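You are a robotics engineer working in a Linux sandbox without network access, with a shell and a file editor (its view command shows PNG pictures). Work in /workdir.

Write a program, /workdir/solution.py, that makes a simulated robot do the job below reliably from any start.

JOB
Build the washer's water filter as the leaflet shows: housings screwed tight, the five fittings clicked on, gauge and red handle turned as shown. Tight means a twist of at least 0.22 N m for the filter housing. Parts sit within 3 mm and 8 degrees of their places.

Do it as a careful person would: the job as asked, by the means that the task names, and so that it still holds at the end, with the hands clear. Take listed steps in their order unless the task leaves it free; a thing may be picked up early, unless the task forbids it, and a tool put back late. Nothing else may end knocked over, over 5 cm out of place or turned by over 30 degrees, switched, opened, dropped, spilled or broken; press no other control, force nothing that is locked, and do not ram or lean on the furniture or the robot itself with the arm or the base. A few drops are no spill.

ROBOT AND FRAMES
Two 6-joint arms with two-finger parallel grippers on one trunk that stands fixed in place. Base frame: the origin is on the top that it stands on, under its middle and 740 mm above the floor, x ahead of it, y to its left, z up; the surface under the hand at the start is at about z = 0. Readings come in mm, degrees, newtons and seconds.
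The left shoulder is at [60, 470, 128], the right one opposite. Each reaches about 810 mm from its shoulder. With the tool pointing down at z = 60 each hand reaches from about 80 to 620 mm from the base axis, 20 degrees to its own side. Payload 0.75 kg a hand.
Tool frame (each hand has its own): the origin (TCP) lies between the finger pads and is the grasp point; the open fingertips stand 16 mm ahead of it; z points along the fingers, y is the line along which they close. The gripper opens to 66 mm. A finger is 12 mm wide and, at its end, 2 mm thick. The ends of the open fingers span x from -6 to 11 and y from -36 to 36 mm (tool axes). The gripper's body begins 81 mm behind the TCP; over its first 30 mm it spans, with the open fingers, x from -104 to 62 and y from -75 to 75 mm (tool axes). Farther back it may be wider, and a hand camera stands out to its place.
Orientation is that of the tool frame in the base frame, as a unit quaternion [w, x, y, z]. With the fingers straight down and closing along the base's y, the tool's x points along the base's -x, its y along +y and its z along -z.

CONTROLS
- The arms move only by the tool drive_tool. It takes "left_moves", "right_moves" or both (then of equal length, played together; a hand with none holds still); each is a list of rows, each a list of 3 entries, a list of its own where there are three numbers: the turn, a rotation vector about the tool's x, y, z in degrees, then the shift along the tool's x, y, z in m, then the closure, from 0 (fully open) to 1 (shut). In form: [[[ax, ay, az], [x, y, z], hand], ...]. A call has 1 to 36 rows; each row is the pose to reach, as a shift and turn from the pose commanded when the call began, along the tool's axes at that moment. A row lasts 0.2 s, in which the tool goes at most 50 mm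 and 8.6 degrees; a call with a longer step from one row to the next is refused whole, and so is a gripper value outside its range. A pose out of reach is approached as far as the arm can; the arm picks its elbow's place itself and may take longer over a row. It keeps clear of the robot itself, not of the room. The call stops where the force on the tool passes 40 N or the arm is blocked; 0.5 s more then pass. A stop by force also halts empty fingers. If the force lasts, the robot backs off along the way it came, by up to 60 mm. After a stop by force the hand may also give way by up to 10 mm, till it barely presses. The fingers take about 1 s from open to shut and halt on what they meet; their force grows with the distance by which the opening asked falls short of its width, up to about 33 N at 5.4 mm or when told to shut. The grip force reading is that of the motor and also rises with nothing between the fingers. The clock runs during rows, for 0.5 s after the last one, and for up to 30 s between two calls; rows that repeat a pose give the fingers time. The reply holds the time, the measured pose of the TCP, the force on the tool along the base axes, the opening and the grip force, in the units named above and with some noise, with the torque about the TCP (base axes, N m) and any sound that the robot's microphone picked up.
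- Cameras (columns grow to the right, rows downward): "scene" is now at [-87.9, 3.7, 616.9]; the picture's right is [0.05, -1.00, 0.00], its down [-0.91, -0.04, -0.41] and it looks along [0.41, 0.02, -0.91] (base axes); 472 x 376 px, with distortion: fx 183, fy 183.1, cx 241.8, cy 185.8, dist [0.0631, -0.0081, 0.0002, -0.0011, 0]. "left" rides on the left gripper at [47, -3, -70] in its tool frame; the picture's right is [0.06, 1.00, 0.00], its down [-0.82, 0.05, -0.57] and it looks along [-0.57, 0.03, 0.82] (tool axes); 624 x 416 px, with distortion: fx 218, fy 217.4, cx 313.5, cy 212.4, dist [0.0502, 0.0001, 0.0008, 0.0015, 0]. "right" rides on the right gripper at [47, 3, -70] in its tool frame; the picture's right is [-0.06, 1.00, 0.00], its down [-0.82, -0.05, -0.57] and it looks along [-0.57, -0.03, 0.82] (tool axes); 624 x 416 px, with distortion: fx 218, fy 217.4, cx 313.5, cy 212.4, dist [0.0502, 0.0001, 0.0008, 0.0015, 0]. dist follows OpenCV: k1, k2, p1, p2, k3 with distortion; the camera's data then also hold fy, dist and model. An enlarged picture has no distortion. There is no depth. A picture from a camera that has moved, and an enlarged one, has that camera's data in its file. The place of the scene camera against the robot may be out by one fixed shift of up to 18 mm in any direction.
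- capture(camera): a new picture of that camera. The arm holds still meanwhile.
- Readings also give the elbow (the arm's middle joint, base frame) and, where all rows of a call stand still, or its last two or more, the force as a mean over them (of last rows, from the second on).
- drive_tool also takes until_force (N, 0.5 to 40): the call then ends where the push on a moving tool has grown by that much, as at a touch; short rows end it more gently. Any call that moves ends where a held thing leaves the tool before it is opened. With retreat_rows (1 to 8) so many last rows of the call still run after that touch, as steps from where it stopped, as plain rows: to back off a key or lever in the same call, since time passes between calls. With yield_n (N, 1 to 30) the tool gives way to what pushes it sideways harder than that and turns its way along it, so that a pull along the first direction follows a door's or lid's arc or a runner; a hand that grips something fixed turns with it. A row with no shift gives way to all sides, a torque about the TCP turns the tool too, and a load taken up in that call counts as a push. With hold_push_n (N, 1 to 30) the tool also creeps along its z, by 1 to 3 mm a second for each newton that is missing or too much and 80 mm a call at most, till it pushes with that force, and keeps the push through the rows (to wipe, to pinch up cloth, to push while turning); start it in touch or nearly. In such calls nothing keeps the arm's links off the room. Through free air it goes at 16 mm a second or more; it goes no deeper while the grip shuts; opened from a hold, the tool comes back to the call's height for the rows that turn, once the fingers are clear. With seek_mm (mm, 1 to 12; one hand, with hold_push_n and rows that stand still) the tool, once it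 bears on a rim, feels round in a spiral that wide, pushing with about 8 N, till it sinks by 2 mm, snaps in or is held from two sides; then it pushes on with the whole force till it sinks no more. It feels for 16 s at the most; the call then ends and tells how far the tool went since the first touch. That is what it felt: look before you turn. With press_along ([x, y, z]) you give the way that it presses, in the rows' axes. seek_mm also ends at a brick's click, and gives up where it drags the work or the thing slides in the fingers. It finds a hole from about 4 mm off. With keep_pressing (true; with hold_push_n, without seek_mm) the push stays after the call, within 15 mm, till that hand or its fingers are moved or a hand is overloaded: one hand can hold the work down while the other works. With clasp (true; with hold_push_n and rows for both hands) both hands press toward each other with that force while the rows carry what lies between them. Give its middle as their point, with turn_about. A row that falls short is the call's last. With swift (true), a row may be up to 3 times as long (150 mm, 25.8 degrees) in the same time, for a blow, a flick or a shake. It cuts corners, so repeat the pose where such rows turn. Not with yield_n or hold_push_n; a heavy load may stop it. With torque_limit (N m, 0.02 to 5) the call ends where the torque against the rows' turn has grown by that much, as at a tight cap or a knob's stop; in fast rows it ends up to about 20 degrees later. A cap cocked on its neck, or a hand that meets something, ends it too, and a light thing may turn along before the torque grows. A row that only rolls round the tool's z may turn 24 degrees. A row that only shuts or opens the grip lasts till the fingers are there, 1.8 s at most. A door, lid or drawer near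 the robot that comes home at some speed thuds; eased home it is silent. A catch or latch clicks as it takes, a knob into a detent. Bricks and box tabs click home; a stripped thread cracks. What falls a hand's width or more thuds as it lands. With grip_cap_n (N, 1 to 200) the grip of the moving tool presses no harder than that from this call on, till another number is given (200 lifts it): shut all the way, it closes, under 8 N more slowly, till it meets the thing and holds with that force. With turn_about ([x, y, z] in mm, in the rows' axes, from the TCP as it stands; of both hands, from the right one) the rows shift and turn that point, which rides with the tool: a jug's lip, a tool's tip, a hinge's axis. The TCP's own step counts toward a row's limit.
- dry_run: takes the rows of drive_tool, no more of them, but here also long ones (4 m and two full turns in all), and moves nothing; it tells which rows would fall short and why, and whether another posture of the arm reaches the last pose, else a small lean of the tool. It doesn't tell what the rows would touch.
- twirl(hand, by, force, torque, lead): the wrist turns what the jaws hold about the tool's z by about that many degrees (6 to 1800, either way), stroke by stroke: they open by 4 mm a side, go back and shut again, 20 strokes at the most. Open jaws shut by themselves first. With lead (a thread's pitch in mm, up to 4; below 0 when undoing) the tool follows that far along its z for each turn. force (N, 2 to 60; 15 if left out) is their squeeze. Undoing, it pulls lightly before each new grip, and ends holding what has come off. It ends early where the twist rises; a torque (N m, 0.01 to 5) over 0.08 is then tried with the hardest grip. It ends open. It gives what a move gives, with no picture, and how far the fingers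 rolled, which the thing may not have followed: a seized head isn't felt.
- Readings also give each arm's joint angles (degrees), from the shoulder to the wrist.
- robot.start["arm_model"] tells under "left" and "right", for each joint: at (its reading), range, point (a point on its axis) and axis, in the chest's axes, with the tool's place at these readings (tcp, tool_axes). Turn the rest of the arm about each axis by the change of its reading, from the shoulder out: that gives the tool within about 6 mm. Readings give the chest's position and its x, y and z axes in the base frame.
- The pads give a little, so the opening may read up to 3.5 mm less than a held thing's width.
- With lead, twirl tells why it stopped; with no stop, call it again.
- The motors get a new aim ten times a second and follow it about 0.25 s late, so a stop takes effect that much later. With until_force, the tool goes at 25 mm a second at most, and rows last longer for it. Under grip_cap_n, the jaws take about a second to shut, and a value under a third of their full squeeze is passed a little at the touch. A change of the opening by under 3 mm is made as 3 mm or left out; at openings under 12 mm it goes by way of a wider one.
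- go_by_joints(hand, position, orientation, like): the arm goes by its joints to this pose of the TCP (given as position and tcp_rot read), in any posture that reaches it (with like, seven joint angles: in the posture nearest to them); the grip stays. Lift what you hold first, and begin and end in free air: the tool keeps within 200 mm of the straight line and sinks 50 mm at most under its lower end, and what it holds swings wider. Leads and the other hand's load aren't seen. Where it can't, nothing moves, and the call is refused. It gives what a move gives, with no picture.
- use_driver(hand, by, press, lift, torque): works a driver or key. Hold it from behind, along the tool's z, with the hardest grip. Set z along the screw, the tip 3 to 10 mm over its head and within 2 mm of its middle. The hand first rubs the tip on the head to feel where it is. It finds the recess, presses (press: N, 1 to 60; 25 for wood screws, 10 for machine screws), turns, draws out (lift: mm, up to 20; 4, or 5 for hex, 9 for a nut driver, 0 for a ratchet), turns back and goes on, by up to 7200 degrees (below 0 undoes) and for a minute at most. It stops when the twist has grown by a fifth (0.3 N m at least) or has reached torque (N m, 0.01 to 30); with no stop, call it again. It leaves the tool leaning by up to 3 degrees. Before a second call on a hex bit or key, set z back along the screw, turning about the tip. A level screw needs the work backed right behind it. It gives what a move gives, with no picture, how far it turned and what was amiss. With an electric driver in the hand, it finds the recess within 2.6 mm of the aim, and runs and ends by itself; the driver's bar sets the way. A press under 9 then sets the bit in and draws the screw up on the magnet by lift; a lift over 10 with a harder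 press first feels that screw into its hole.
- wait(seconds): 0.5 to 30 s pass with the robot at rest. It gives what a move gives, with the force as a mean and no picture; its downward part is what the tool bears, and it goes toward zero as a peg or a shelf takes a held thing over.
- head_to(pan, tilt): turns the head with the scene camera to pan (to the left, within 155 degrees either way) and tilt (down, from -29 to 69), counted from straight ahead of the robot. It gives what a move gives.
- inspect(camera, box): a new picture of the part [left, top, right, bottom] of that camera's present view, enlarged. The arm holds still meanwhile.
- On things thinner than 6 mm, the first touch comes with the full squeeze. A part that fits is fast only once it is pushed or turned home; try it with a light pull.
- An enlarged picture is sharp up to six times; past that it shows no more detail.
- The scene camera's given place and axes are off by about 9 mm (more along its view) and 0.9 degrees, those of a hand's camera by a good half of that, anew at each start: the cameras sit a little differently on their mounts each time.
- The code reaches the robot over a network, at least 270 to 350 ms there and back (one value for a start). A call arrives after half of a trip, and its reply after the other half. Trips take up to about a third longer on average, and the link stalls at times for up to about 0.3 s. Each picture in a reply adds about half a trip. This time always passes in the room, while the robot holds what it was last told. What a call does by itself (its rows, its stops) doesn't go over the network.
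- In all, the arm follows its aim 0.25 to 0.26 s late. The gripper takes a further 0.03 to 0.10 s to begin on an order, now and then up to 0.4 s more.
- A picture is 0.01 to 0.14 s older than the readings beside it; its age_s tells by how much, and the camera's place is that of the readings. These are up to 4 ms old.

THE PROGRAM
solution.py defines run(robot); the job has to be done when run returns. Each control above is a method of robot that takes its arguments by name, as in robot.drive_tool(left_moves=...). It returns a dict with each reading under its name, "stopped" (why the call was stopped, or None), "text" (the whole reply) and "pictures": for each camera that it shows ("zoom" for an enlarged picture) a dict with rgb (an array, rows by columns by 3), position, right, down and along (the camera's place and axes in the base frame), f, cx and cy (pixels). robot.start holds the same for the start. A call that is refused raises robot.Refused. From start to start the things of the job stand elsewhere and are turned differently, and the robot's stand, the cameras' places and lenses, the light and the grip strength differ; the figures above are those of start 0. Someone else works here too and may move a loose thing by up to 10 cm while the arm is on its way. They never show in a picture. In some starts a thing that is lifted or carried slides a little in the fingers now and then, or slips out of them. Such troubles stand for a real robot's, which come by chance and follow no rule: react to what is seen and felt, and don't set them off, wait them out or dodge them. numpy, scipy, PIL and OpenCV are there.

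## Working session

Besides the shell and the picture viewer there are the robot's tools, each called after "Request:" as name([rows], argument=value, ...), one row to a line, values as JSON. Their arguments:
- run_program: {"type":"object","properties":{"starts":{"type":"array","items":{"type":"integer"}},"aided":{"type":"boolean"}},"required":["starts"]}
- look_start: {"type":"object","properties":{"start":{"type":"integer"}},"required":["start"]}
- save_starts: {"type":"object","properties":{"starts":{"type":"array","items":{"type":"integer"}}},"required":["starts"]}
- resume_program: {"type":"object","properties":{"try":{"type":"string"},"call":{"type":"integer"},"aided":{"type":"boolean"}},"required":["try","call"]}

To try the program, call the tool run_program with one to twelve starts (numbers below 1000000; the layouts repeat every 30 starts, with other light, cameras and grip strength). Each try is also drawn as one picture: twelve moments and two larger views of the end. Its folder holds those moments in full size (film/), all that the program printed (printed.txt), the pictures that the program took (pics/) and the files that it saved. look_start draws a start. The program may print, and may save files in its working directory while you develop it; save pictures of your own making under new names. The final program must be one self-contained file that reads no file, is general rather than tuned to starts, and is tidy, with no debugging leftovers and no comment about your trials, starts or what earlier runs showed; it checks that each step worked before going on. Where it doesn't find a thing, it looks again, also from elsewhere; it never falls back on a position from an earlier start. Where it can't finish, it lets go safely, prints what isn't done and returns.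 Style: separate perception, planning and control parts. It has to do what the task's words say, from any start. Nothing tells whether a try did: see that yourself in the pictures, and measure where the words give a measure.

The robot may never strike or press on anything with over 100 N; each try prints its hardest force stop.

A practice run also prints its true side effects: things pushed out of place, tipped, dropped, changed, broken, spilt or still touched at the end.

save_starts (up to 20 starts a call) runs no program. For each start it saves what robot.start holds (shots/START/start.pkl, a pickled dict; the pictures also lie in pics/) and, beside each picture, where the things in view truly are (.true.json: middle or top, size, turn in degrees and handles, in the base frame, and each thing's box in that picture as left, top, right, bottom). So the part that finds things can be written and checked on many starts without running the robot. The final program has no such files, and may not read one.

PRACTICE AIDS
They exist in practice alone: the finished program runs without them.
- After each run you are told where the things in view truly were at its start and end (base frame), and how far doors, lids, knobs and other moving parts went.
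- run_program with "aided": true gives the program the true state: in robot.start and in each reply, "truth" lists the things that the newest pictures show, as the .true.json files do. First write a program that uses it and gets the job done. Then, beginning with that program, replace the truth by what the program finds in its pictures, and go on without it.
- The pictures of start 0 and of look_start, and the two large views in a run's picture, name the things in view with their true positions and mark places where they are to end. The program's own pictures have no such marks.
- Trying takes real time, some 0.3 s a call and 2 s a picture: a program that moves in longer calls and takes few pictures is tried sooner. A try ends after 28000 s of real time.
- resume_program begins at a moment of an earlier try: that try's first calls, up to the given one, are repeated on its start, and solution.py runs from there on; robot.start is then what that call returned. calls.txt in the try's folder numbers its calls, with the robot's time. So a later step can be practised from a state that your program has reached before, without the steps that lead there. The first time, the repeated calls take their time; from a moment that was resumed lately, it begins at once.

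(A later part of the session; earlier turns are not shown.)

```bash
cd /workdir && cat src/m_eyes.py src/c_models.py
```

```text
# ======================================================================================
# Perception: keeping the world and the calibration up to date with the three cameras
# ======================================================================================

SEARCH_ORDER = (SEDIMENT, CARBON, RESIN, HOUSING, COLLAR, GAUGE, HANDLE, OUTLET, INLET, CAP)


class Eyes:
    def __init__(self, link, world, hands):
        self.link, self.world, self.hands, self.calibration = link, world, hands, world.calibration
        self.balance = {name: white_balance(View(picture)) for name, picture in link.robot.start["pictures"].items()}
        self.vain_searches = []         # the kinds that were looked for everywhere and not found

    def view(self, name, box=None):
        reply = self.link.call("inspect", camera=name, box=box) if box else self.link.call("capture", camera=name)
        return View(next(iter(reply["pictures"].values())), self.balance[name])

    def camera(self, name, view):
        return self.calibration.camera(name, view.stated)

    def robot(self, name):
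        """The robot's bodies that a camera may see."""
        bodies = []
        for hand in self.hands.values():
            if hand.name == name:
                bodies.append((gripper_solids(hand.reading("width"))[:4], hand.pose()))
            else:
                bodies += arm_bodies(hand.arm, hand.joints(), hand.reading("width"))
        return bodies

    def scan(self, name, view, things, doubt=1.0):
        scan = Scan(view, self.camera(name, view), things, self.world.fixtures() + self.robot(name), doubt)
        if self.world.table is not None:
            scan.keep_within(self.world.table)
        return scan

    def candidates(self, scan, part, leaning, hints=()):
        """Convincing finds of a part, the best first: large, mostly in the picture and, if leaning, propped.
        A part that was searched for in vain needs to show less of its colours."""
        kind, props = part.kind, Space(self.world.things(without=part) + self.world.fixtures())
        ease = 0.75 ** min(self.vain_searches.count(kind), 2)

        def convincing(find):
            points = apply(find.pose, kind.skin)
            return (find.area > 0.12 * ease * kind.radius * max(kind.radius, kind.height) and find.share > 0.33 * ease
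                    and find.score > (0.5 if askew(find.pose) else 0.4)
                    and scan.view.inside(2 * scan.pixel(points)).mean() > 0.7
                    and (not leaning or props.distances(points, 10).min() < 6))

        seeds = scan.seeds(kind)
        finds = scan.search(kind, self.world.floor, seeds[:3], leaning) + [scan.around(kind, T) for T in hints]
        if not any(map(convincing, finds)):
            finds = scan.search(kind, self.world.floor, seeds[3:8], leaning)
        return sorted(filter(convincing, finds), key=lambda find: -find.merit())

    # ---------------------------------------------------------------- the head camera

    def table_view(self):
        """The whole table from above, joined from enlarged pictures."""
        views = [self.view("scene")]
        whole = views[0]
        for x, y in itertools.product((90, 420), (-435, -145, 145, 435)):
            corners = list(itertools.product((x - 200, x + 200), (y - 180, y + 180), (0, 60)))
            pixels = np.clip(whole.project(apply(inverse(whole.stated), corners)), 0, [whole.width, whole.height])
            views.append(self.view("scene", [*pixels.min(0).tolist(), *pixels.max(0).tolist()]))
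        return overhead(views)

    def find_manifold(self, name, view, doubt):
        scan = self.scan(name, view, [], doubt)
        finds = [find for find in scan.search(MANIFOLD, lambda spot: 0.0, scan.seeds(MANIFOLD)[:4]) if find.score > 0.4]
        DEV.note("  manifold search", [(round(f.area), round(f.score, 2)) for f in finds])  #D
        if finds:
            spot = scan.ground(scan.pixel(apply(finds[0].pose, UP * PLATE_TOP)), PLATE_TOP)
            self.calibration.place_manifold(pose(spot, finds[0].pose[:3, :3]))
        return bool(finds)

    def find_furniture(self, view, doubt):
        """Find the leaflet's board and the table's edges."""
        self.world.leaflet = self.world.table = None
        scan = self.scan("scene", view, self.world.things(), doubt)
        self.world.table = scan.table_edges()
        for find in scan.search(LEAFLET, lambda spot: 0.0, scan.seeds(LEAFLET)[:2])[:1]:
            R = rot_z(heading(find.pose[:, 0]))
            foot = LEAFLET.solids[0].corners[0] * [0, 1, 1]
            spot = scan.ground(scan.pixel(apply(find.pose, foot)), foot[2])
            self.world.leaflet = pose(spot - R @ (foot + [0, 6, 0]), R)

    def find_parts(self, name, view, doubt=1.0, leaning=False, before=()):
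        """Look for the loose parts whose places aren't known: also where parts of their kinds were before, and,
        if one was lost, on its seats."""
        scan = self.scan(name, view, self.world.things(), doubt)
        for kind in SEARCH_ORDER:
            for part in self.world.missing(kind):
                seats = self.world.free_seats(kind) if kind in self.world.lost_at else []
                hints = [self.world.manifold() @ pose((*at, kind.home + rise)) for at in seats for rise in (0, 8, 16)]
                finds = self.candidates(scan, part, leaning, hints + [T for other, T in before if other is kind])
                if finds:
                    part.pose = self.with_dial(kind, scan, finds[0].pose)
                    scan.explain([(kind.solids, part.pose)])
                    DEV.found(part, finds[0])  #D

    def survey(self, view, doubt=1.0):
        """Find all loose parts afresh; those that are hidden now keep the places where they were seen."""
        before = [(part.kind, part.pose) for part in self.world.loose() if part.pose is not None]
        for part in self.world.loose():
            part.pose = None
        self.find_parts("scene", view, doubt, before=before)
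        eye, bodies = self.camera("scene", view)[:3, 3], self.world.things() + self.robot("scene") + self.world.stand
        for kind, T in before:
            lost, middle = self.world.missing(kind), kind.middle(T)
            found = [kind.middle(part.pose) for part in self.world.loose(kind) if part.pose is not None]
            if not lost or any(np.linalg.norm(other - middle) < kind.radius for other in found):
                continue
            sight = cast(bodies, eye, unit(middle - eye)[None])[0][0]
            if sight < np.linalg.norm(middle - eye) - kind.radius - kind.height:
                lost[0].pose = T
            else:
                self.world.lose(lost[0], middle)

    # ---------------------------------------------------------------- the hand cameras

    def sight_fingers(self, name, view):
        """Learn how a hand's camera is mounted from the outline of the open fingers."""
        nominal, solids = self.calibration.nominal[name], finger_solids(self.hands[name].reading("width"))
        prior = carried(spread(4, 0.5), inverse(nominal))
        fits = [fit_body(view, solids, inverse(nominal @ pose(UP * z)), prior, reach=24) for z in range(-20, 21, 4)]
        fit = max(fits, key=lambda fit: fit.edges)
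        DEV.note("  fingers", name, round(fit.score, 2), fit.edges, difference(inverse(fit.pose), nominal))  #D
        if fit.score > 0.45:
            self.calibration.update(self.calibration.tool_in(name), fit, spread(0.3, 0.25))

    def sight_manifold(self, name, view, load=()):
        """Refine the calibration by a view of the manifold. Gives its pose as this view shows it, as it is known
        if little of it shows, or None if it isn't there."""
        predict = self.calibration.manifold_in(name, view.stated)
        for attempt in range(3):
            guess, doubt = self.calibration.expect(predict)
            wobble, back = carried(self.calibration.WOBBLE, guess), inverse(self.camera(name, view))
            others = [(solids, back @ T) for solids, T in self.world.things()[1:] + self.robot(name) + list(load)]
            stray = 3 * math.sqrt(np.trace(doubt[:3, :3]) + 4 * np.trace(doubt[3:, 3:]))
            pixels = stray * view.f[0] / abs(inverse(guess)[2, 3])
            fit = fit_body(view, MANIFOLD.solids, guess, 4 * (doubt + wobble), others, float(np.clip(pixels, 6, 40)))
            DEV.note("    manifold", name, round(fit.score, 2), fit.edges, "px", round(pixels), difference(fit.pose, guess))  #D
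            if fit.edges > (8 if pixels < 12 else 25) and fit.score > 0.47 + 3.5 / fit.edges:
                self.calibration.update(predict, fit, wobble)
                return inverse(back) @ fit.pose
            glimpse = pixels < 16 and (fit.information is None or fit.score > 0.35 and fit.edges < 70)
            unmoved = attempt == 1 and fit.score > 0.35 and np.linalg.norm(difference(fit.pose, guess)[:3]) < 3
            if glimpse or unmoved:
                return self.world.manifold()
            if attempt == 0:
                self.calibration.loosen((8, 8, 3))
            elif attempt == 1 and not self.find_manifold(name, view, 3.0):
                return None

    def with_dial(self, kind, scan, T):
        """A standing gauge's pose turned as its dial shows; any other pose as it is."""
        yaw = dial_yaw(scan.view, inverse(scan.camera) @ T) if kind is GAUGE and posture_of(T) == UPRIGHT else None
        return T @ pose(R=rot_z(yaw or 0.0))

    def sight_part(self, name, part, closely=False):
        """Refine a resting part's pose, or find where it has gone; gives whether it is about where it was."""
        kind, before = part.kind, part.pose
        scan = self.scan(name, self.view(name), self.world.things(without=part))
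        guesses = [before]
        if not closely and kind in (HOUSING, CAP):
            guesses.append(before @ pose(UP * kind.height, rotation([0, 180, 0])))
        if not closely and kind is HANDLE and posture_of(before) == LYING:
            spot = kind.middle(before) * [1, 1, 0] + UP * kind.lowest(before)
            guesses.append(resting(kind, TIPPED[kind], spot, heading(before[:3, 2]) + 90))
        finds = [scan.refine(kind, T, 2.5) if closely else scan.around(kind, T) for T in guesses]
        find = finds[-1] if finds[-1].merit() > 1.1 * finds[0].merit() else finds[0]
        DEV.note("    part", [(round(f.area), round(float(f.share), 2), round(f.score, 2)) for f in finds], difference(find.pose, before), DEV.error(kind, find.pose))  #D
        if find.share < 0.15 or find.score < 0.4 or find.share + find.score < 0.85:
            others = [other for leaning in (False, True) for other in self.candidates(scan, part, leaning)
                      if np.linalg.norm(kind.middle(other.pose) - kind.middle(before)) < 150]
            odds = 0.85 if kind in self.world.lost_at else 0.7
            find = max(others + [find], key=lambda find: find.merit() * (odds if askew(find.pose) else 1.0))
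            DEV.note("    searched", round(find.area), round(float(find.share), 2), round(find.score, 2), difference(find.pose, before), DEV.error(kind, find.pose))  #D
        if find.share < 0.15 or find.score < 0.2 or find.share + find.score < 0.55:
            self.world.lose(part, kind.middle(before))
            raise Trouble(f"the {kind.name} is not where it was")
        part.pose = self.with_dial(kind, scan, find.pose)
        change = difference(part.pose, before)
        return np.linalg.norm(change[:3]) < 12 and np.linalg.norm(change[3:]) < 12

    def sight_held(self, name, view, kind, held):
        """Refine a held part's pose in the tool's frame, allowing that it has slid in the fingers."""
        mount, back = self.calibration.mount(name), inverse(self.camera(name, view))
        others = [(solids, back @ T) for solids, T in self.world.things() + self.robot(name)]
        pad = pose(PAD)
        about = inverse(pad) @ held

        def fitted(slide, shift, turn, reach):
            guess = inverse(mount) @ nudged(pad, slide) @ about
            prior = carried(spread(shift, turn), about) + spread(0, (0, 0, 6 * (kind is HANDLE)))
            return fit_body(view, kind.solids, guess, prior, others, reach)

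        fit = fitted(np.zeros(6), (1.2, 0.4, 1.2), (2.0, 1.0, 0.7) if kind is COLLAR else (0.3, 0.5, 0.5), 7)
        for turn in (0, -12, 12) if fit.score < 0.6 else (0,):
            wide = fitted(np.array([0, 0, 0, 0, turn, 0]), (5, 0.5, 5), (2 if kind is COLLAR else 0.3, 8, 1), 24)
            fit = wide if wide.score > fit.score + 0.12 and wide.edges > 1.15 * fit.edges else fit
        DEV.note("    held", round(fit.score, 2), fit.edges, difference(mount @ fit.pose, held), "g", (mount @ fit.pose)[:3, 3])  #D
        if fit.score < 0.3:
            return held
        yaw = dial_yaw(view, fit.pose) if kind is GAUGE and held[2, 2] < -0.7 else None
        return mount @ fit.pose @ pose(R=rot_z(yaw or 0.0))

    def sight_seated(self, name, part):
        """The mounted part's pose against its seat, or None if it doesn't show there."""
        view, kind = self.view(name), part.kind

        def merit(fit):     # a cartridge's white top may have no outline, but its bore is dark
            bore = view.project(apply(fit.pose, [(x, y, kind.height) for x in (-2.8, 2.8) for y in (-2.8, 2.8)]))
            pallor = view.sample(bore[None], view.rgb).mean() / 400 if kind in CARTRIDGES else 0.0
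            return (fit.score - pallor) * math.sqrt(fit.edges)

        M = self.sight_manifold(name, view)
        if M is None:
            raise Trouble("the manifold is not where it was")
        scan = self.scan(name, view, self.world.things(part, M))
        tilt = 4.0 if kind is COLLAR else 1.5 if kind in CARTRIDGES else 0.7
        back, prior = inverse(scan.camera), spread((0.7, 0.7, 3), (tilt, tilt, 5))
        fits = [fit_body(view, kind.solids, back @ M @ part.seat @ T, prior, scan.bodies, 7) for T in perches(kind)]
        possible = [fit for fit in fits if kind.lowest(scan.camera @ fit.pose) > kind.home - 3]
        fit = max(possible or fits, key=merit)
        T = scan.camera @ fit.pose
        offset, share = difference(self.with_dial(kind, scan, T), M @ part.seat), scan.match(kind, T).share
        DEV.note("    seated", round(fit.score, 2), fit.edges, offset, round(float(share), 2), DEV.seated(part))  #D
        white_topped = kind is GAUGE or kind in CARTRIDGES
        needle = kind is GAUGE and dial_yaw(view, fit.pose) is not None
        return offset if needle or fit.score > 0.35 and (share > 0.03 or white_topped) else None
# ======================================================================================
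# Models of the things (z runs from a part's mouth to its top) and of the robot
# ======================================================================================

TABLE, WHITE, GREY, DARK = (160, 148, 112), (185, 185, 165), (104, 104, 96), (42, 40, 34)
BLUE, NAVY, CLEAR, GREEN = (41, 74, 126), (42, 66, 98), (88, 93, 82), (42, 84, 43)
ORANGE, RED, RUBBER = (178, 93, 30), (141, 43, 33), (97, 52, 36)
YELLOW, BRASS, BLACK = (113, 96, 43), (115, 82, 20), (34, 34, 30)
STEEL = (105, 98, 75), (125, 122, 105)      # it mirrors the table, so its colour tells little

PLATE_TOP, DISC_TOP, PEG_TOP, CUP_TOP, PIN_TOP = 34.0, 38.5, 50.7, 55.7, 68.0
PEGS = [(x, -36.0) for x in (-138.0, -66.0, 0.0, 66.0, 138.0)]
CUPS = [(x, 28.0) for x in (-88.0, 0.0, 88.0)]
THREAD_TOP, THREAD_TURN = 50.5, 1080.0
OPEN_WIDTH, FINGERTIP = 66.0, 16.0


def shade(colour, share):
    return tuple(share * c for c in colour)


def manifold_solids():
    solids = [box((-164.6, 164.6), (-63.7, 63.7), (0.0, PLATE_TOP - 2), (122, 116, 92), WHITE, weight=0.3)]
    for at, floor in zip(CUPS, ((95, 85, 40), (30, 30, 27), (28, 55, 28))):
        solids += [Tube(22.0, PLATE_TOP - 2, CUP_TOP, shade(WHITE, 0.9), WHITE, 18.4, (75, 72, 58), at),
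                   Tube(18.4, PLATE_TOP, PLATE_TOP + 1, floor, at=at, weight=0),
                   Tube(6.1, PLATE_TOP, PIN_TOP - 2, (97, 97, 87), (130, 130, 122), at=at)]
    for at, disc in zip(PEGS, (BLUE, RED, BLACK, (125, 125, 118), ORANGE)):
        solids += [Tube(10.95, PLATE_TOP, DISC_TOP, disc, shade(disc, 1.15), at=at),
                   Tube(5.9, DISC_TOP, PEG_TOP, BRASS, shade(BRASS, 1.25), at=at)]
    return solids


def coupling_solids(colour):
    return [Tube(12.5, 0, 20.4, colour, colour, 6.2, shade(colour, 0.35)), Tube(10.5, 20.4, 22.3, colour),
            Tube(7.85, 22.3, 39.6, GREY), Tube(6.0, 39.6, 41.8, GREY, GREY, 4.2, BLACK), Tube(8.6, 31.5, 33.6, BLACK)]


def handle_solids():
    half = [(21.8, 18.0), (23.6, 19.8), (23.6, 28.2), (21.8, 30.0)]
    profile = half + [(-x, z) for x, z in reversed(half)]
    return [Tube(11.8, 0, 20, RED, shade(RED, 0.8), 6.6, shade(RED, 0.35)),
            Prism(*[[(x, y, z) for x, z in profile] for y in (-4.0, 4.0)], RED)]


def cartridge_solids(colour):
    return [Tube(17.5, 0, 4, shade(WHITE, 0.5), WHITE, 6.6, BLACK), Tube(17.4, 4, 88, colour, BLACK),
            Tube(17.5, 88, 92, shade(WHITE, 0.75), WHITE, 6.6, BLACK)]


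@dataclass(frozen=True, eq=False)
class Kind:
    """A sort of thing: how it looks, how it is gripped from above and how it goes home."""
    name: str
    solids: list
    keys: list              # the colours by which it is looked for
    radius: float
    height: float
    grip: float = 0.0       # the TCP's height over the mouth
    width: float = 0.0      # between the fingers
    entry: float = 0.0      # the mouth's height where it first meets its seat
    home: float = 0.0       # the mouth's height when it is home
    press: float = 0.0      # the opening with which the fingertips press on its top

    def skin(self):
        return skin(self.solids, 7)

    def middle(self, T):
        return T[:3, 3] + T[:3, 2] * self.height / 2

    def lowest(self, T):
        return apply(T, self.skin)[:, 2].min()


def coupling(name, colour):
    return Kind(name + " coupling", coupling_solids(colour), [colour], 12.5, 41.8,
                grip=21.0, width=25.0, entry=PEG_TOP, home=DISC_TOP, press=8.0)


def cartridge(name, colour):
    return Kind(name + " cartridge", cartridge_solids(colour), [colour], 17.5, 92.0,
                grip=80.0, width=35.0, entry=PIN_TOP, home=PLATE_TOP + 1, press=22.0)


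MANIFOLD = Kind("manifold", manifold_solids(), [WHITE], 165.0, PIN_TOP)
LEAFLET = Kind("leaflet", [Prism(*[[(x, -96, 3), (x, 96, 0), (x, 50, 264)] for x in (-210, 210)], shade(WHITE, 0.9))],
               [WHITE], 210.0, 262.0)
INLET, OUTLET = coupling("inlet", BLUE), coupling("outlet", ORANGE)
HANDLE = Kind("valve handle", handle_solids(), [RED], 12.0, 30.0, grip=23.0, width=24.0, entry=PEG_TOP, home=DISC_TOP)
CAP = Kind("bleed cap", [Tube(10.5, 0, 14, BLACK, shade(BLACK, 1.4), 6.2, shade(BLACK, 0.3)),
                         Tube(10.5, 14, 18.7, BLACK, shade(BLACK, 1.4))],
           [DARK], 10.5, 18.7, grip=20.0, width=21.0, entry=PEG_TOP, home=DISC_TOP)
GAUGE = Kind("pressure gauge", [Tube(12.3, 0, 19.2, (96, 70, 19), BRASS, 6.2, (70, 39, 2)),
                                Tube(20.5, 19.2, 34.2, *STEEL), Tube(18.9, 33.2, 34.3, shade(WHITE, 1.08))],
             [WHITE, BRASS], 20.5, 34.3, grip=34.0, width=41.0, entry=PEG_TOP, home=DISC_TOP)
COLLAR = Kind("collar", [Tube(27.0, 0, 8.7, shade(RUBBER, 0.6), RUBBER, 22.9, shade(RUBBER, 0.55))],
              [shade(RUBBER, 0.8)], 27.0, 8.7, grip=20.0, width=4.0, entry=CUP_TOP, home=PLATE_TOP, press=48.0)
SEDIMENT, CARBON, RESIN = cartridge("sediment", YELLOW), cartridge("carbon", BLACK), cartridge("resin", GREEN)
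HOUSING = Kind("housing", [Tube(27.0, 0, 15.8, NAVY, NAVY, 23.7, shade(NAVY, 0.7)),
                           Tube(26.0, 15.8, 70.1, CLEAR, bore=24.0),
                           Tube(27.0, 70.1, 89.3, NAVY), Tube(24.5, 89.3, 92.0, NAVY)],
               [NAVY], 27.0, 92.0, grip=86.0, width=54.0, entry=PLATE_TOP + 93, home=PLATE_TOP + 9)
FITTINGS, CARTRIDGES = (INLET, HANDLE, CAP, GAUGE, OUTLET), (SEDIMENT, CARBON, RESIN)
HEADED = (HANDLE, GAUGE)        # the parts that have to be turned as the leaflet shows


def finger_solids(opening):
    solids = []
    for side in (1, -1):
        ends = []
        for (x0, x1), (inner, outer), z in (((-1.4, 8.65), (0.0, 1.6), FINGERTIP), ((-25.2, 22.2), (6.5, 31.8), -52.0)):
            y0, y1 = side * (opening / 2 + inner), side * (opening / 2 + outer)
            ends.append([(x0, y0, z), (x1, y0, z), (x1, y1, z), (x0, y1, z)])
        solids.append(Prism(*ends, DARK))
    return solids


def gripper_solids(opening):
    """The fingers, their carriages, the rail, the hand camera and the bracket behind it."""
    inner, outer = opening / 2 + 6.5, opening / 2 + 32
    carriages = [box((-25, 22), ys, (-81, -52), DARK) for ys in ((inner, outer), (-outer, -inner))]
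    rail = [box((x, x + 30), (-75, 75), (-111, -81), DARK) for x in (-30, 0)]
    return finger_solids(opening) + carriages + rail + [box((40, 62), (-13, 13), (-90, -66), DARK),
                                                        box((-118, -60), (-23, 23), (-157, -100), DARK)]


def rod(start, end, radius):
    """A dark round bar between two points, as a body."""
    way = np.subtract(end, start)
    return [Tube(radius, 0, np.linalg.norm(way), DARK)], pose(start, turn_onto(UP, way + [1e-3, 0, 0]))


def stand_bodies(shoulders):
    """The camera's pole and the feet of the arms."""
    foot = [Tube(50, 0, 50, GREY), box((-36, 36), (-36, 36), (50, 64), DARK), Tube(35, 64, 130, DARK)]
    bodies = [(foot, np.eye(4)), rod((0, 0, 125), (-160, 0, 580), 27)]
    for x, y, z in shoulders:
        bodies += [rod((x, y, 0), (x, y, 22), 112), rod((x, y, 0), (x, y, z + 30), 75),
                   ([box((-220, -60), (-65, 65), (0, 80), DARK)], pose((x, y, 0)))]
    return bodies


def arm_bodies(arm, q, opening):
    elbow, wrist, T = arm.chain(q)
    return [rod(arm.shoulder, elbow, 65), rod(elbow, wrist, 55), rod(wrist, apply(T, (0, 0, -111)), 42),
            (gripper_solids(opening), T)]
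```

```bash
cd /workdir && cat src/h_planner.py src/g_world.py
```

```text
# ======================================================================================
# Planning: grasps, and the moves that bring a part upright to the hand that can mount it
# ======================================================================================

PAD = np.array([3.0, 0.0, 8.0])
FOLDED = 134        # with the elbow bent further, the hand may come too near the arm's foot
STRETCHED = 48      # with the elbow straighter, the arm is too stiff for fine work


@dataclass(eq=False)
class Grasp:
    """The tool's pose in the part's frame, the width gripped, and the lean from a grip straight down its axis.
    A snug grasp, for tight places, opens the fingers less and keeps less room round them."""
    tool: np.ndarray
    width: float
    lean: float = 0.0
    snug: bool = False

    def opening(self):
        return min(OPEN_WIDTH, self.width + (7 if self.snug else 16))


def grasp_at(kind, spin, lean=0.0, side=1):
    """The grasp whose camera looks along spin in the part's frame; a collar is taken by its wall on that side."""
    R, level, width = tool_axes(spin, lean), kind.grip - PAD[2], kind.width
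    if kind is COLLAR:
        tips = kind.grip - FINGERTIP + 0.09 * abs(lean)
        return Grasp(pose(UP * tips - R @ (3.6, side * 25, FINGERTIP), R), width, lean)
    if kind is HANDLE and abs(wrap(spin, 180)) > 45:
        level, width = 24.0, 48.0
    elif abs(lean) > 90:
        level, width = 9.0, 2 * kind.solids[0].radius
    return Grasp(pose(UP * level - R @ PAD, R), width, lean)


def mounting_grasps(kind):
    spins, sides = ((0, 180) if kind is HANDLE else SPINS), ((1, -1) if kind is COLLAR else (1,))
    leans = (0, 15) if kind is HOUSING else (0,)
    return [grasp_at(kind, spin, lean, side) for lean in leans for spin in spins for side in sides]


def handling_grasps(kind, T):
    """Grasps for moving a part that rests at T, or for turning it over."""
    posture = posture_of(T)
    if posture != LYING:
        spins = range(0, 360, 90) if kind is HANDLE else SPINS
        leans = (0, 20, -20, 40) if posture == UPRIGHT else (132, -138, 180)
        if kind is COLLAR:
            return [grasp_at(kind, spin, lean, side) for spin in spins for lean in (0, 20) for side in (1, -1)]
        return [grasp_at(kind, spin, lean) for spin in spins for lean in leans]
    up = heading(T[2, :2])
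    ups = [up] if kind is HANDLE else [up, up + 14, up - 14]
    leans = (42, 45, 48, 55, 65, 78, 90, 102, 115, 135)
    return [grasp_at(kind, *way) for up in ups for lean in leans for way in ((up, -lean), (up + 180, lean))]


def snug_grasps(kind, T):
    """Grasps for getting a part out of a tight place: also by its two ends, and by the fingertips alone."""
    grasps = handling_grasps(kind, T)
    if posture_of(T) == LYING and kind.height < 55:
        for roll, side in itertools.product((0,) if kind is HANDLE else (0, 20, -20), (1, -1)):
            down = rot_z(heading(T[2, :2]) + roll) @ [-1, 0, 0]
            R = np.column_stack([np.cross(side * UP, down), side * UP, down])
            grasps.append(Grasp(pose(UP * kind.height / 2 - R @ PAD, R), kind.height, 90))
    backs = (0,) if kind is COLLAR else (0, 4)
    return [replace(grasp, tool=grasp.tool @ pose(-back * UP), snug=True) for grasp in grasps for back in backs]


def approach(kind, T, grasp):
    """The direction and the distance from a grasp to where the open fingers hover clear of the part."""
    tool = T @ grasp.tool
    top = apply(T, np.concatenate([solid.corners for solid in kind.solids]))[:, 2].max()
    depth = min(top, kind.middle(T)[2] + max(kind.radius, kind.height / 2)) - apply(tool, (0, 0, FINGERTIP))[2]
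    return unit(UP - tool[2, 1] * tool[:3, 1]), float(np.clip(round(depth + 22), 40, 62))


def longest_run(values, test):
    """The first and the last of the longest unbroken run of values that pass a test."""
    run = max((list(run) for passed, run in itertools.groupby(values, test) if passed), key=len, default=[0])
    return run[0], run[-1]


@dataclass
class Move:
    """A part to be taken by a hand, and then mounted or else put down in a posture, maybe aside from a point."""
    part: Part
    hand: str
    grasp: Grasp
    cost: float
    posture: int = None
    aside: np.ndarray = None


NO_MOVE = Move(None, None, None, np.inf)


class Planner:
    """Plans for one part and one seat, with the world as it is known now."""

    def __init__(self, world, part, at):
        self.world, self.part, self.kind, self.at = world, part, part.kind, at
        self.bodies = world.things(without=part) + world.fixtures()
        self.rooms = {hand: Room(arm, self.bodies) for hand, arm in world.calibration.arms.items()}
        self.bare_rooms = {hand: Room(arm, world.stand) for hand, arm in world.calibration.arms.items()}
        self.known = {}

    def finishes(self):
        return {hand: self.finishing_grasps(hand) for hand in HANDS}

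    def cramped(self, hand, T, opening):
        """Whether the hand comes so near the robot itself that the robot has to be asked."""
        room = self.bare_rooms[hand]
        q = room.arm.joints(T)
        return q[2] > FOLDED or room.gaps(q, opening)[0] < 20

    def station(self, hand, T, opening, away, distance, margin=4.0):
        key = (hand, opening, distance, margin, *T.round(2).flat, *away.round(2))
            cost = self.rooms[hand].station(T, opening, away, distance, margin)
            if cost < np.inf and self.cramped(hand, T, opening) and not self.world.reaches(hand, T):
                cost = np.inf
            self.known[key] = cost + 6 * self.world.setbacks_at(hand, T)

    def fine_station(self, hand, T, opening, rise):
        cost = self.station(hand, T, opening, UP, rise)
        return cost + max(0, STRETCHED - self.rooms[hand].arm.joints(T)[2]) if cost < np.inf else cost

    def seating(self, hand, grasp):
        """The cost and the seat, in the manifold's frame, of the best way to mount the part with this grasp."""
        kind, options = self.kind, []
        lowest = kind.entry + 4 if kind is COLLAR else kind.home + 8
        for yaw in seat_yaws(kind):
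            T = self.world.manifold() @ pose((*self.at, lowest), rot_z(yaw)) @ grasp.tool
            rise = kind.entry - lowest + (12 if kind is HOUSING else 30)
            options.append((self.fine_station(hand, T, grasp.opening(), rise), yaw))
        cost, yaw = min(options)
        return cost, pose((*self.at, kind.home), rot_z(yaw))

    def finishing_grasps(self, hand):
        if self.kind is HOUSING and self.access(hand)[0] == np.inf:
            return []
        costs = [(self.seating(hand, grasp)[0] + abs(grasp.lean) / 5, grasp) for grasp in mounting_grasps(self.kind)]
        return sorted([option for option in costs if option[0] < np.inf], key=lambda option: option[0])

    def access(self, hand, yaws=SPINS):
        """The cost and the pose of the open hand's best place straight above the mounted part."""
        top = apply(self.world.manifold(), (*self.at, max(self.kind.home + self.kind.height, PIN_TOP + 10)))
        poses = [pose(top, tool_axes(yaw)) for yaw in yaws]
        cost, i = min((self.fine_station(hand, T, OPEN_WIDTH, 35), i) for i, T in enumerate(poses))
        return cost, shifted(poses[i], UP * 32)

    def handling(self, hand, T, grasp):
        """The cost of taking the part from T, or of leaving it there."""
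        tool = shifted(T, UP * max(0.0, -self.kind.lowest(T))) @ grasp.tool
        if tool[2, 2] > -0.35:
            return np.inf
        margin, penalty = (1.0, 10.0) if grasp.snug else (4.0, 0.0)
        return penalty + self.station(hand, tool, grasp.opening(), *approach(self.kind, T, grasp), margin)

    def direct(self, T, enough=0.0):
        """The cheapest move that mounts the part from T."""
        best = NO_MOVE
        for hand in HANDS if posture_of(T) == UPRIGHT else ():
            for finish, grasp in self.finishes[hand]:
                if finish < best.cost > enough:
                    cost = finish + self.handling(hand, T, grasp)
                    best = Move(self.part, hand, grasp, cost) if cost < best.cost else best
        return best

    def spots(self):
        """Free places on the table, the roomiest near the seat first."""
        grid = np.stack(np.meshgrid(np.arange(30, 490, 30.0), np.arange(-420, 421, 30.0), 10.0), -1).reshape(-1, 3)
        room = Space(self.bodies).distances(grid, 90) - self.kind.radius
        seat = apply(self.world.manifold(), (*(self.at or (0, 0)), 0))
        cost = np.linalg.norm(grid - seat, axis=1) / (100 if self.at else 1000) + 200 / np.maximum(room, 1)
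        return [grid[i] * [1, 1, 0] for i in np.argsort(cost) if room[i] > 15]

    def rest(self, grasp, posture, spot, yaw):
        """The part at rest in a posture; lying, it is rolled so that the fingers close level."""
        return resting(self.kind, posture, spot, yaw, 90 - heading(-grasp.tool[:2, 2]) if posture == LYING else 0.0)

    def suits(self, grasp, posture):
        """Whether the gripper stays above the table when it leaves the part in this posture."""
        tool = self.rest(grasp, posture, np.zeros(3), 0) @ grasp.tool
        points, radii = hand_skin(round(grasp.opening()))
        return tool[2, 2] < -0.35 and (apply(tool, points)[:, 2] - radii).min() > 1.5

    def prospect(self, T):
        """The cost of going on from a resting pose: by mounting if it stands, else by standing it up."""
        if posture_of(T) == UPRIGHT:
            return self.direct(T, enough=9.0).cost
        grasps = [grasp for grasp in handling_grasps(self.kind, T)[:10] if self.suits(grasp, UPRIGHT)]
        return min((self.handling(hand, T, grasp) for hand in HANDS for grasp in grasps), default=np.inf)

    def put_down(self, hand, grasp, posture, aside=None):
        """The cost and the pose of the best place to leave the part: for the next move, or aside from a point."""

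        def within(spot, name, reach):
            return 200 < np.linalg.norm((spot - self.rooms[name].arm.shoulder)[:2]) < reach

        options = []
        for spot in self.spots if self.suits(grasp, posture) else []:
            if aside is not None:
                fitting = within(spot, hand, 520) and np.linalg.norm((spot - aside)[:2]) > 170
            else:
                fitting = posture == LYING or any(self.finishes[name] and within(spot, name, 575) for name in HANDS)
            if fitting and within(spot, hand, 700) and len(options) < 5:
                rests = [self.rest(grasp, posture, spot, yaw) for yaw in range(0, 360, 30)]
                for cost, i in sorted((self.handling(hand, T, grasp), i) for i, T in enumerate(rests))[:3]:
                    if cost < np.inf and aside is None:
                        cost += self.prospect(rests[i])
                    if cost < np.inf:
                        options.append((cost + len(options) / 4, rests[i]))
                        break
        return min(options, key=lambda option: option[0], default=(np.inf, None))

    def shift(self, posture, aside=None):
        """The cheapest move that leaves the part in a posture."""
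        T = self.part.pose
        grasps = handling_grasps(self.kind, T) + ([] if aside is None else snug_grasps(self.kind, T))
        takes = [Move(self.part, hand, grasp, self.handling(hand, T, grasp), posture, aside)
                 for grasp in grasps if self.suits(grasp, posture) for hand in HANDS]
        moves = {}
        for move in sorted(takes, key=lambda move: move.cost):
            style = (move.hand, move.grasp.lean, move.grasp.width)
            if move.cost < np.inf and style not in moves and sum(other.cost < np.inf for other in moves.values()) < 4:
                moves[style] = replace(move, cost=move.cost + self.put_down(move.hand, move.grasp, posture, aside)[0])
        return min(moves.values(), key=lambda move: move.cost, default=NO_MOVE)

    def next_move(self):
        move = self.direct(self.part.pose)
        if move.cost > 12:
            staging = self.shift(UPRIGHT)
            move = staging if staging.cost < move.cost else move
        if move.cost > 24 and posture_of(self.part.pose) != UPRIGHT:
            turning = self.shift(LYING)
            move = turning if turning.cost + 10 < move.cost else move
        return move


def plan_move(world, kind, at):
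    """The next move towards mounting a part of this kind; failing that, it or a neighbour goes to a roomier place."""
    seat = apply(world.manifold(), (*at, 0))
    parts = [part for part in world.loose(kind) if part.pose is not None]
    parts.sort(key=lambda part: np.linalg.norm(part.pose[:3, 3] - seat) + 1000 * (posture_of(part.pose) != UPRIGHT))
    for part in parts:
        move = Planner(world, part, at).next_move()
        if move.cost < np.inf:
            return move
    for part in parts:
        here = kind.middle(part.pose)
        gaps = {other: math.dist(other.kind.middle(other.pose)[:2], here[:2]) - other.kind.height / 3
                for other in world.loose() if other.pose is not None}
        for other in sorted(gaps, key=gaps.get)[:4]:
            move = Planner(world, other, None).shift(posture_of(other.pose), here) if gaps[other] < 120 else NO_MOVE
            if move.cost < np.inf:
                return move
    raise Trouble(f"neither hand can take the {kind.name}" if parts else f"the {kind.name} is not to be found")
# ======================================================================================
# Planning: what stands where, and how much room there is
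# ======================================================================================

STAGES = [list(zip(FITTINGS, PEGS)), [(COLLAR, cup) for cup in CUPS], list(zip(CARTRIDGES, CUPS)),
          [(HOUSING, cup) for cup in CUPS]]
STEPS = [step for stage in STAGES for step in stage]
SPINS = range(0, 360, 15)


def seat_yaws(kind):
    return {GAUGE: (0,), HANDLE: (0, 180)}.get(kind, SPINS)


class Trouble(Exception):
    """A step did not go as planned."""


@dataclass(eq=False)
class Part:
    """A loose part has a pose in the base frame, unless it is lost or held; a mounted one has a seat instead."""
    kind: Kind
    pose: np.ndarray = None
    seat: np.ndarray = None
    snapped: bool = False
    felt: float = math.inf      # the height to which it was last pushed down
    turned: float = 0.0


class World:
    def __init__(self, calibration, reaches):
        self.calibration, self.reaches, self.leaflet, self.table = calibration, reaches, None, None
        self.setbacks, self.lost_at = [], {}
        self.parts = [Part(kind) for kind, _ in STEPS]
        self.stand = stand_bodies([arm.shoulder for arm in calibration.arms.values()])

    def manifold(self):
        return self.calibration.manifold()

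    def loose(self, kind=None):
        return [part for part in self.parts if part.seat is None and kind in (None, part.kind)]

    def mounted(self, kind, at):
        return next((part for part in self.parts if part.kind is kind and part.seat is not None
                     and tuple(part.seat[:2, 3]) == at), None)

    def free_seats(self, kind):
        return [at for other, at in STEPS if other is kind and not self.mounted(kind, at)]

    def missing(self, kind):
        return [part for part in self.loose(kind) if part.pose is None]

    def lose(self, part, spot):
        part.pose, part.seat, self.lost_at[part.kind] = None, None, spot * [1, 1, 0]

    def adopt(self, part, T):
        """Count a part as mounted if at this pose it is lined up over a free seat of its kind."""
        kind = part.kind
        for seat in [pose((*at, kind.home), rot_z(yaw)) for at in self.free_seats(kind) for yaw in seat_yaws(kind)]:
            miss = difference(T, self.manifold() @ seat)
            if np.all(np.abs(miss) < (6, 6, kind.entry - kind.home + 30, 25, 25, 6 if kind in HEADED else 10)):
                part.pose, part.seat = None, seat

    def things(self, without=None, manifold=None):
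        """The manifold and the parts, as bodies."""
        M = self.manifold() if manifold is None else manifold
        places = {part: part.pose if part.seat is None else M @ part.seat for part in self.parts if part is not without}
        return [(MANIFOLD.solids, M)] + [(part.kind.solids, T) for part, T in places.items() if T is not None]

    def fixtures(self):
        return self.stand + ([] if self.leaflet is None else [(LEAFLET.solids, self.leaflet)])

    def setbacks_at(self, hand, T):
        """How often something has gone wrong with this hand in about this pose."""
        return sum(name == hand and np.linalg.norm((T - U)[:2, 3]) < 30 and np.abs(T - U)[:3, :3].max() < 0.35
                   for name, U in self.setbacks)

    def floor(self, spot):
        """The height of what a thing at this spot would rest on."""
        return PLATE_TOP if np.all(np.abs(apply(inverse(self.manifold()), spot)[:2]) < (164, 63)) else 0.0


class Space:
    """Tells how near points come to a set of bodies."""

    def __init__(self, bodies):
        self.solids = [(solid, inverse(T)) for solids, T in bodies for solid in solids]
        self.middles = np.array([apply(T, solid.middle) for solids, T in bodies for solid in solids])
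        self.extents = np.array([solid.extent for solid, _ in self.solids])

    def distances(self, points, far):
        gaps = np.full(len(points), float(far))
        near = cdist(self.middles, points) < (self.extents + far)[:, None]
        for i in np.flatnonzero(near.any(1)):
            solid, back = self.solids[i]
            gaps[near[i]] = np.minimum(gaps[near[i]], solid.distance(apply(back, points[near[i]])))
        return gaps


@functools.cache
def hand_skin(opening):
    """Points on the gripper in the tool's frame, with the room that each needs."""
    solids = gripper_solids(opening)
    fingers, palm = skin(solids[:4], 11), skin(solids[4:], 22)
    return np.concatenate([fingers, palm]), np.concatenate([np.zeros(len(fingers)), np.full(len(palm), 4.0)])


class Room:
    """The free room of one arm, which may hold a part at a given pose in its tool's frame."""
    AMPLE = 30.0

    def __init__(self, arm, bodies):
        self.arm, self.space = arm, Space(bodies)

    def gaps(self, q, opening, load=None):
        """The least distance to any body, and to the table."""
        elbow, wrist, T = self.arm.chain(q)
        points, radii = hand_skin(round(opening))
        links = np.concatenate([np.linspace(apply(T, (0, 0, -135)), wrist, 3), np.linspace(wrist, elbow, 7)])
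        held = np.zeros((0, 3)) if load is None else load
        points = np.concatenate([apply(T, np.concatenate([points, held])), links])
        radii = np.concatenate([radii, np.zeros(len(held)), np.full(len(links), 44.0)])
        nearest = (self.space.distances(points, self.AMPLE + 44) - radii).min()
        return min(self.AMPLE, nearest), (points[:, 2] - radii).min()

    def station(self, T, opening, away, distance, margin):
        """The cost of working at a tool pose that is reached along a line; inf where it can't be done."""
        postures = [self.arm.joints(shifted(T, away * d)) for d in np.linspace(0, distance, 2 + int(distance / 25))]
        slack = min(self.arm.slack(q) for q in postures)
        if slack < 4 or np.ptp(postures, axis=0).max() > 45:
            return np.inf
        least = self.AMPLE
        for q in postures:
            gap, height = self.gaps(q, opening)
            least = min(least, gap)
            if least < margin or height < 1.5:
                return np.inf
        return 30 / least + 12 / slack + abs(postures[0][5]) / 150 + abs(postures[0][3]) / 100

    def route(self, start, goal, opening, load=None):
        """Corners in joint space that lead from start to goal over whatever is in the way."""

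        def raised(q):
            T = self.arm.tool(q)
            options = [self.arm.joints(shifted(T, UP * height)) for height in (40, 90, 150)]
            options += [q - [0, angle, 0, 0, 0, 0] for angle in (8, 18, 32)]
            return [tuple(q)] + [tuple(p) for p in options if self.arm.slack(p) > 1 and np.abs(p - q).max() < 60]

        @functools.cache
        def gap(a, b):
            count = 2 + int(np.abs(np.subtract(a, b) * [10, 10, 8, 5, 4, 2]).max() / 20)
            return min(min(self.gaps(q, opening, load)) for q in np.linspace(a, b, count))

        def length(path):
            return np.linalg.norm(np.diff(path, axis=0) * [8, 8, 6, 3, 3, 1], axis=1).sum() + 20 * len(path)

        first, last = tuple(start), tuple(goal)
        paths = [[first, a, b, last] for a in raised(start) for b in raised(goal)]
        paths += [[first, a, high_posture(a), high_posture(b), b, last] for _, a, b, _ in paths]
        for margin in (24, 14, 6):
            for path in sorted(paths, key=length):
                if (gap(*path[:2]) > min(margin, gap(first, first) - 2)
                        and gap(*path[-2:]) > min(margin, gap(last, last) - 2)
                        and all(gap(a, b) > margin for a, b in zip(path[1:-2], path[2:-1]))):
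                    return [np.array(b) for a, b in zip(path, path[1:]) if a != b]
        raise Trouble("there is no free way for the arm")
```

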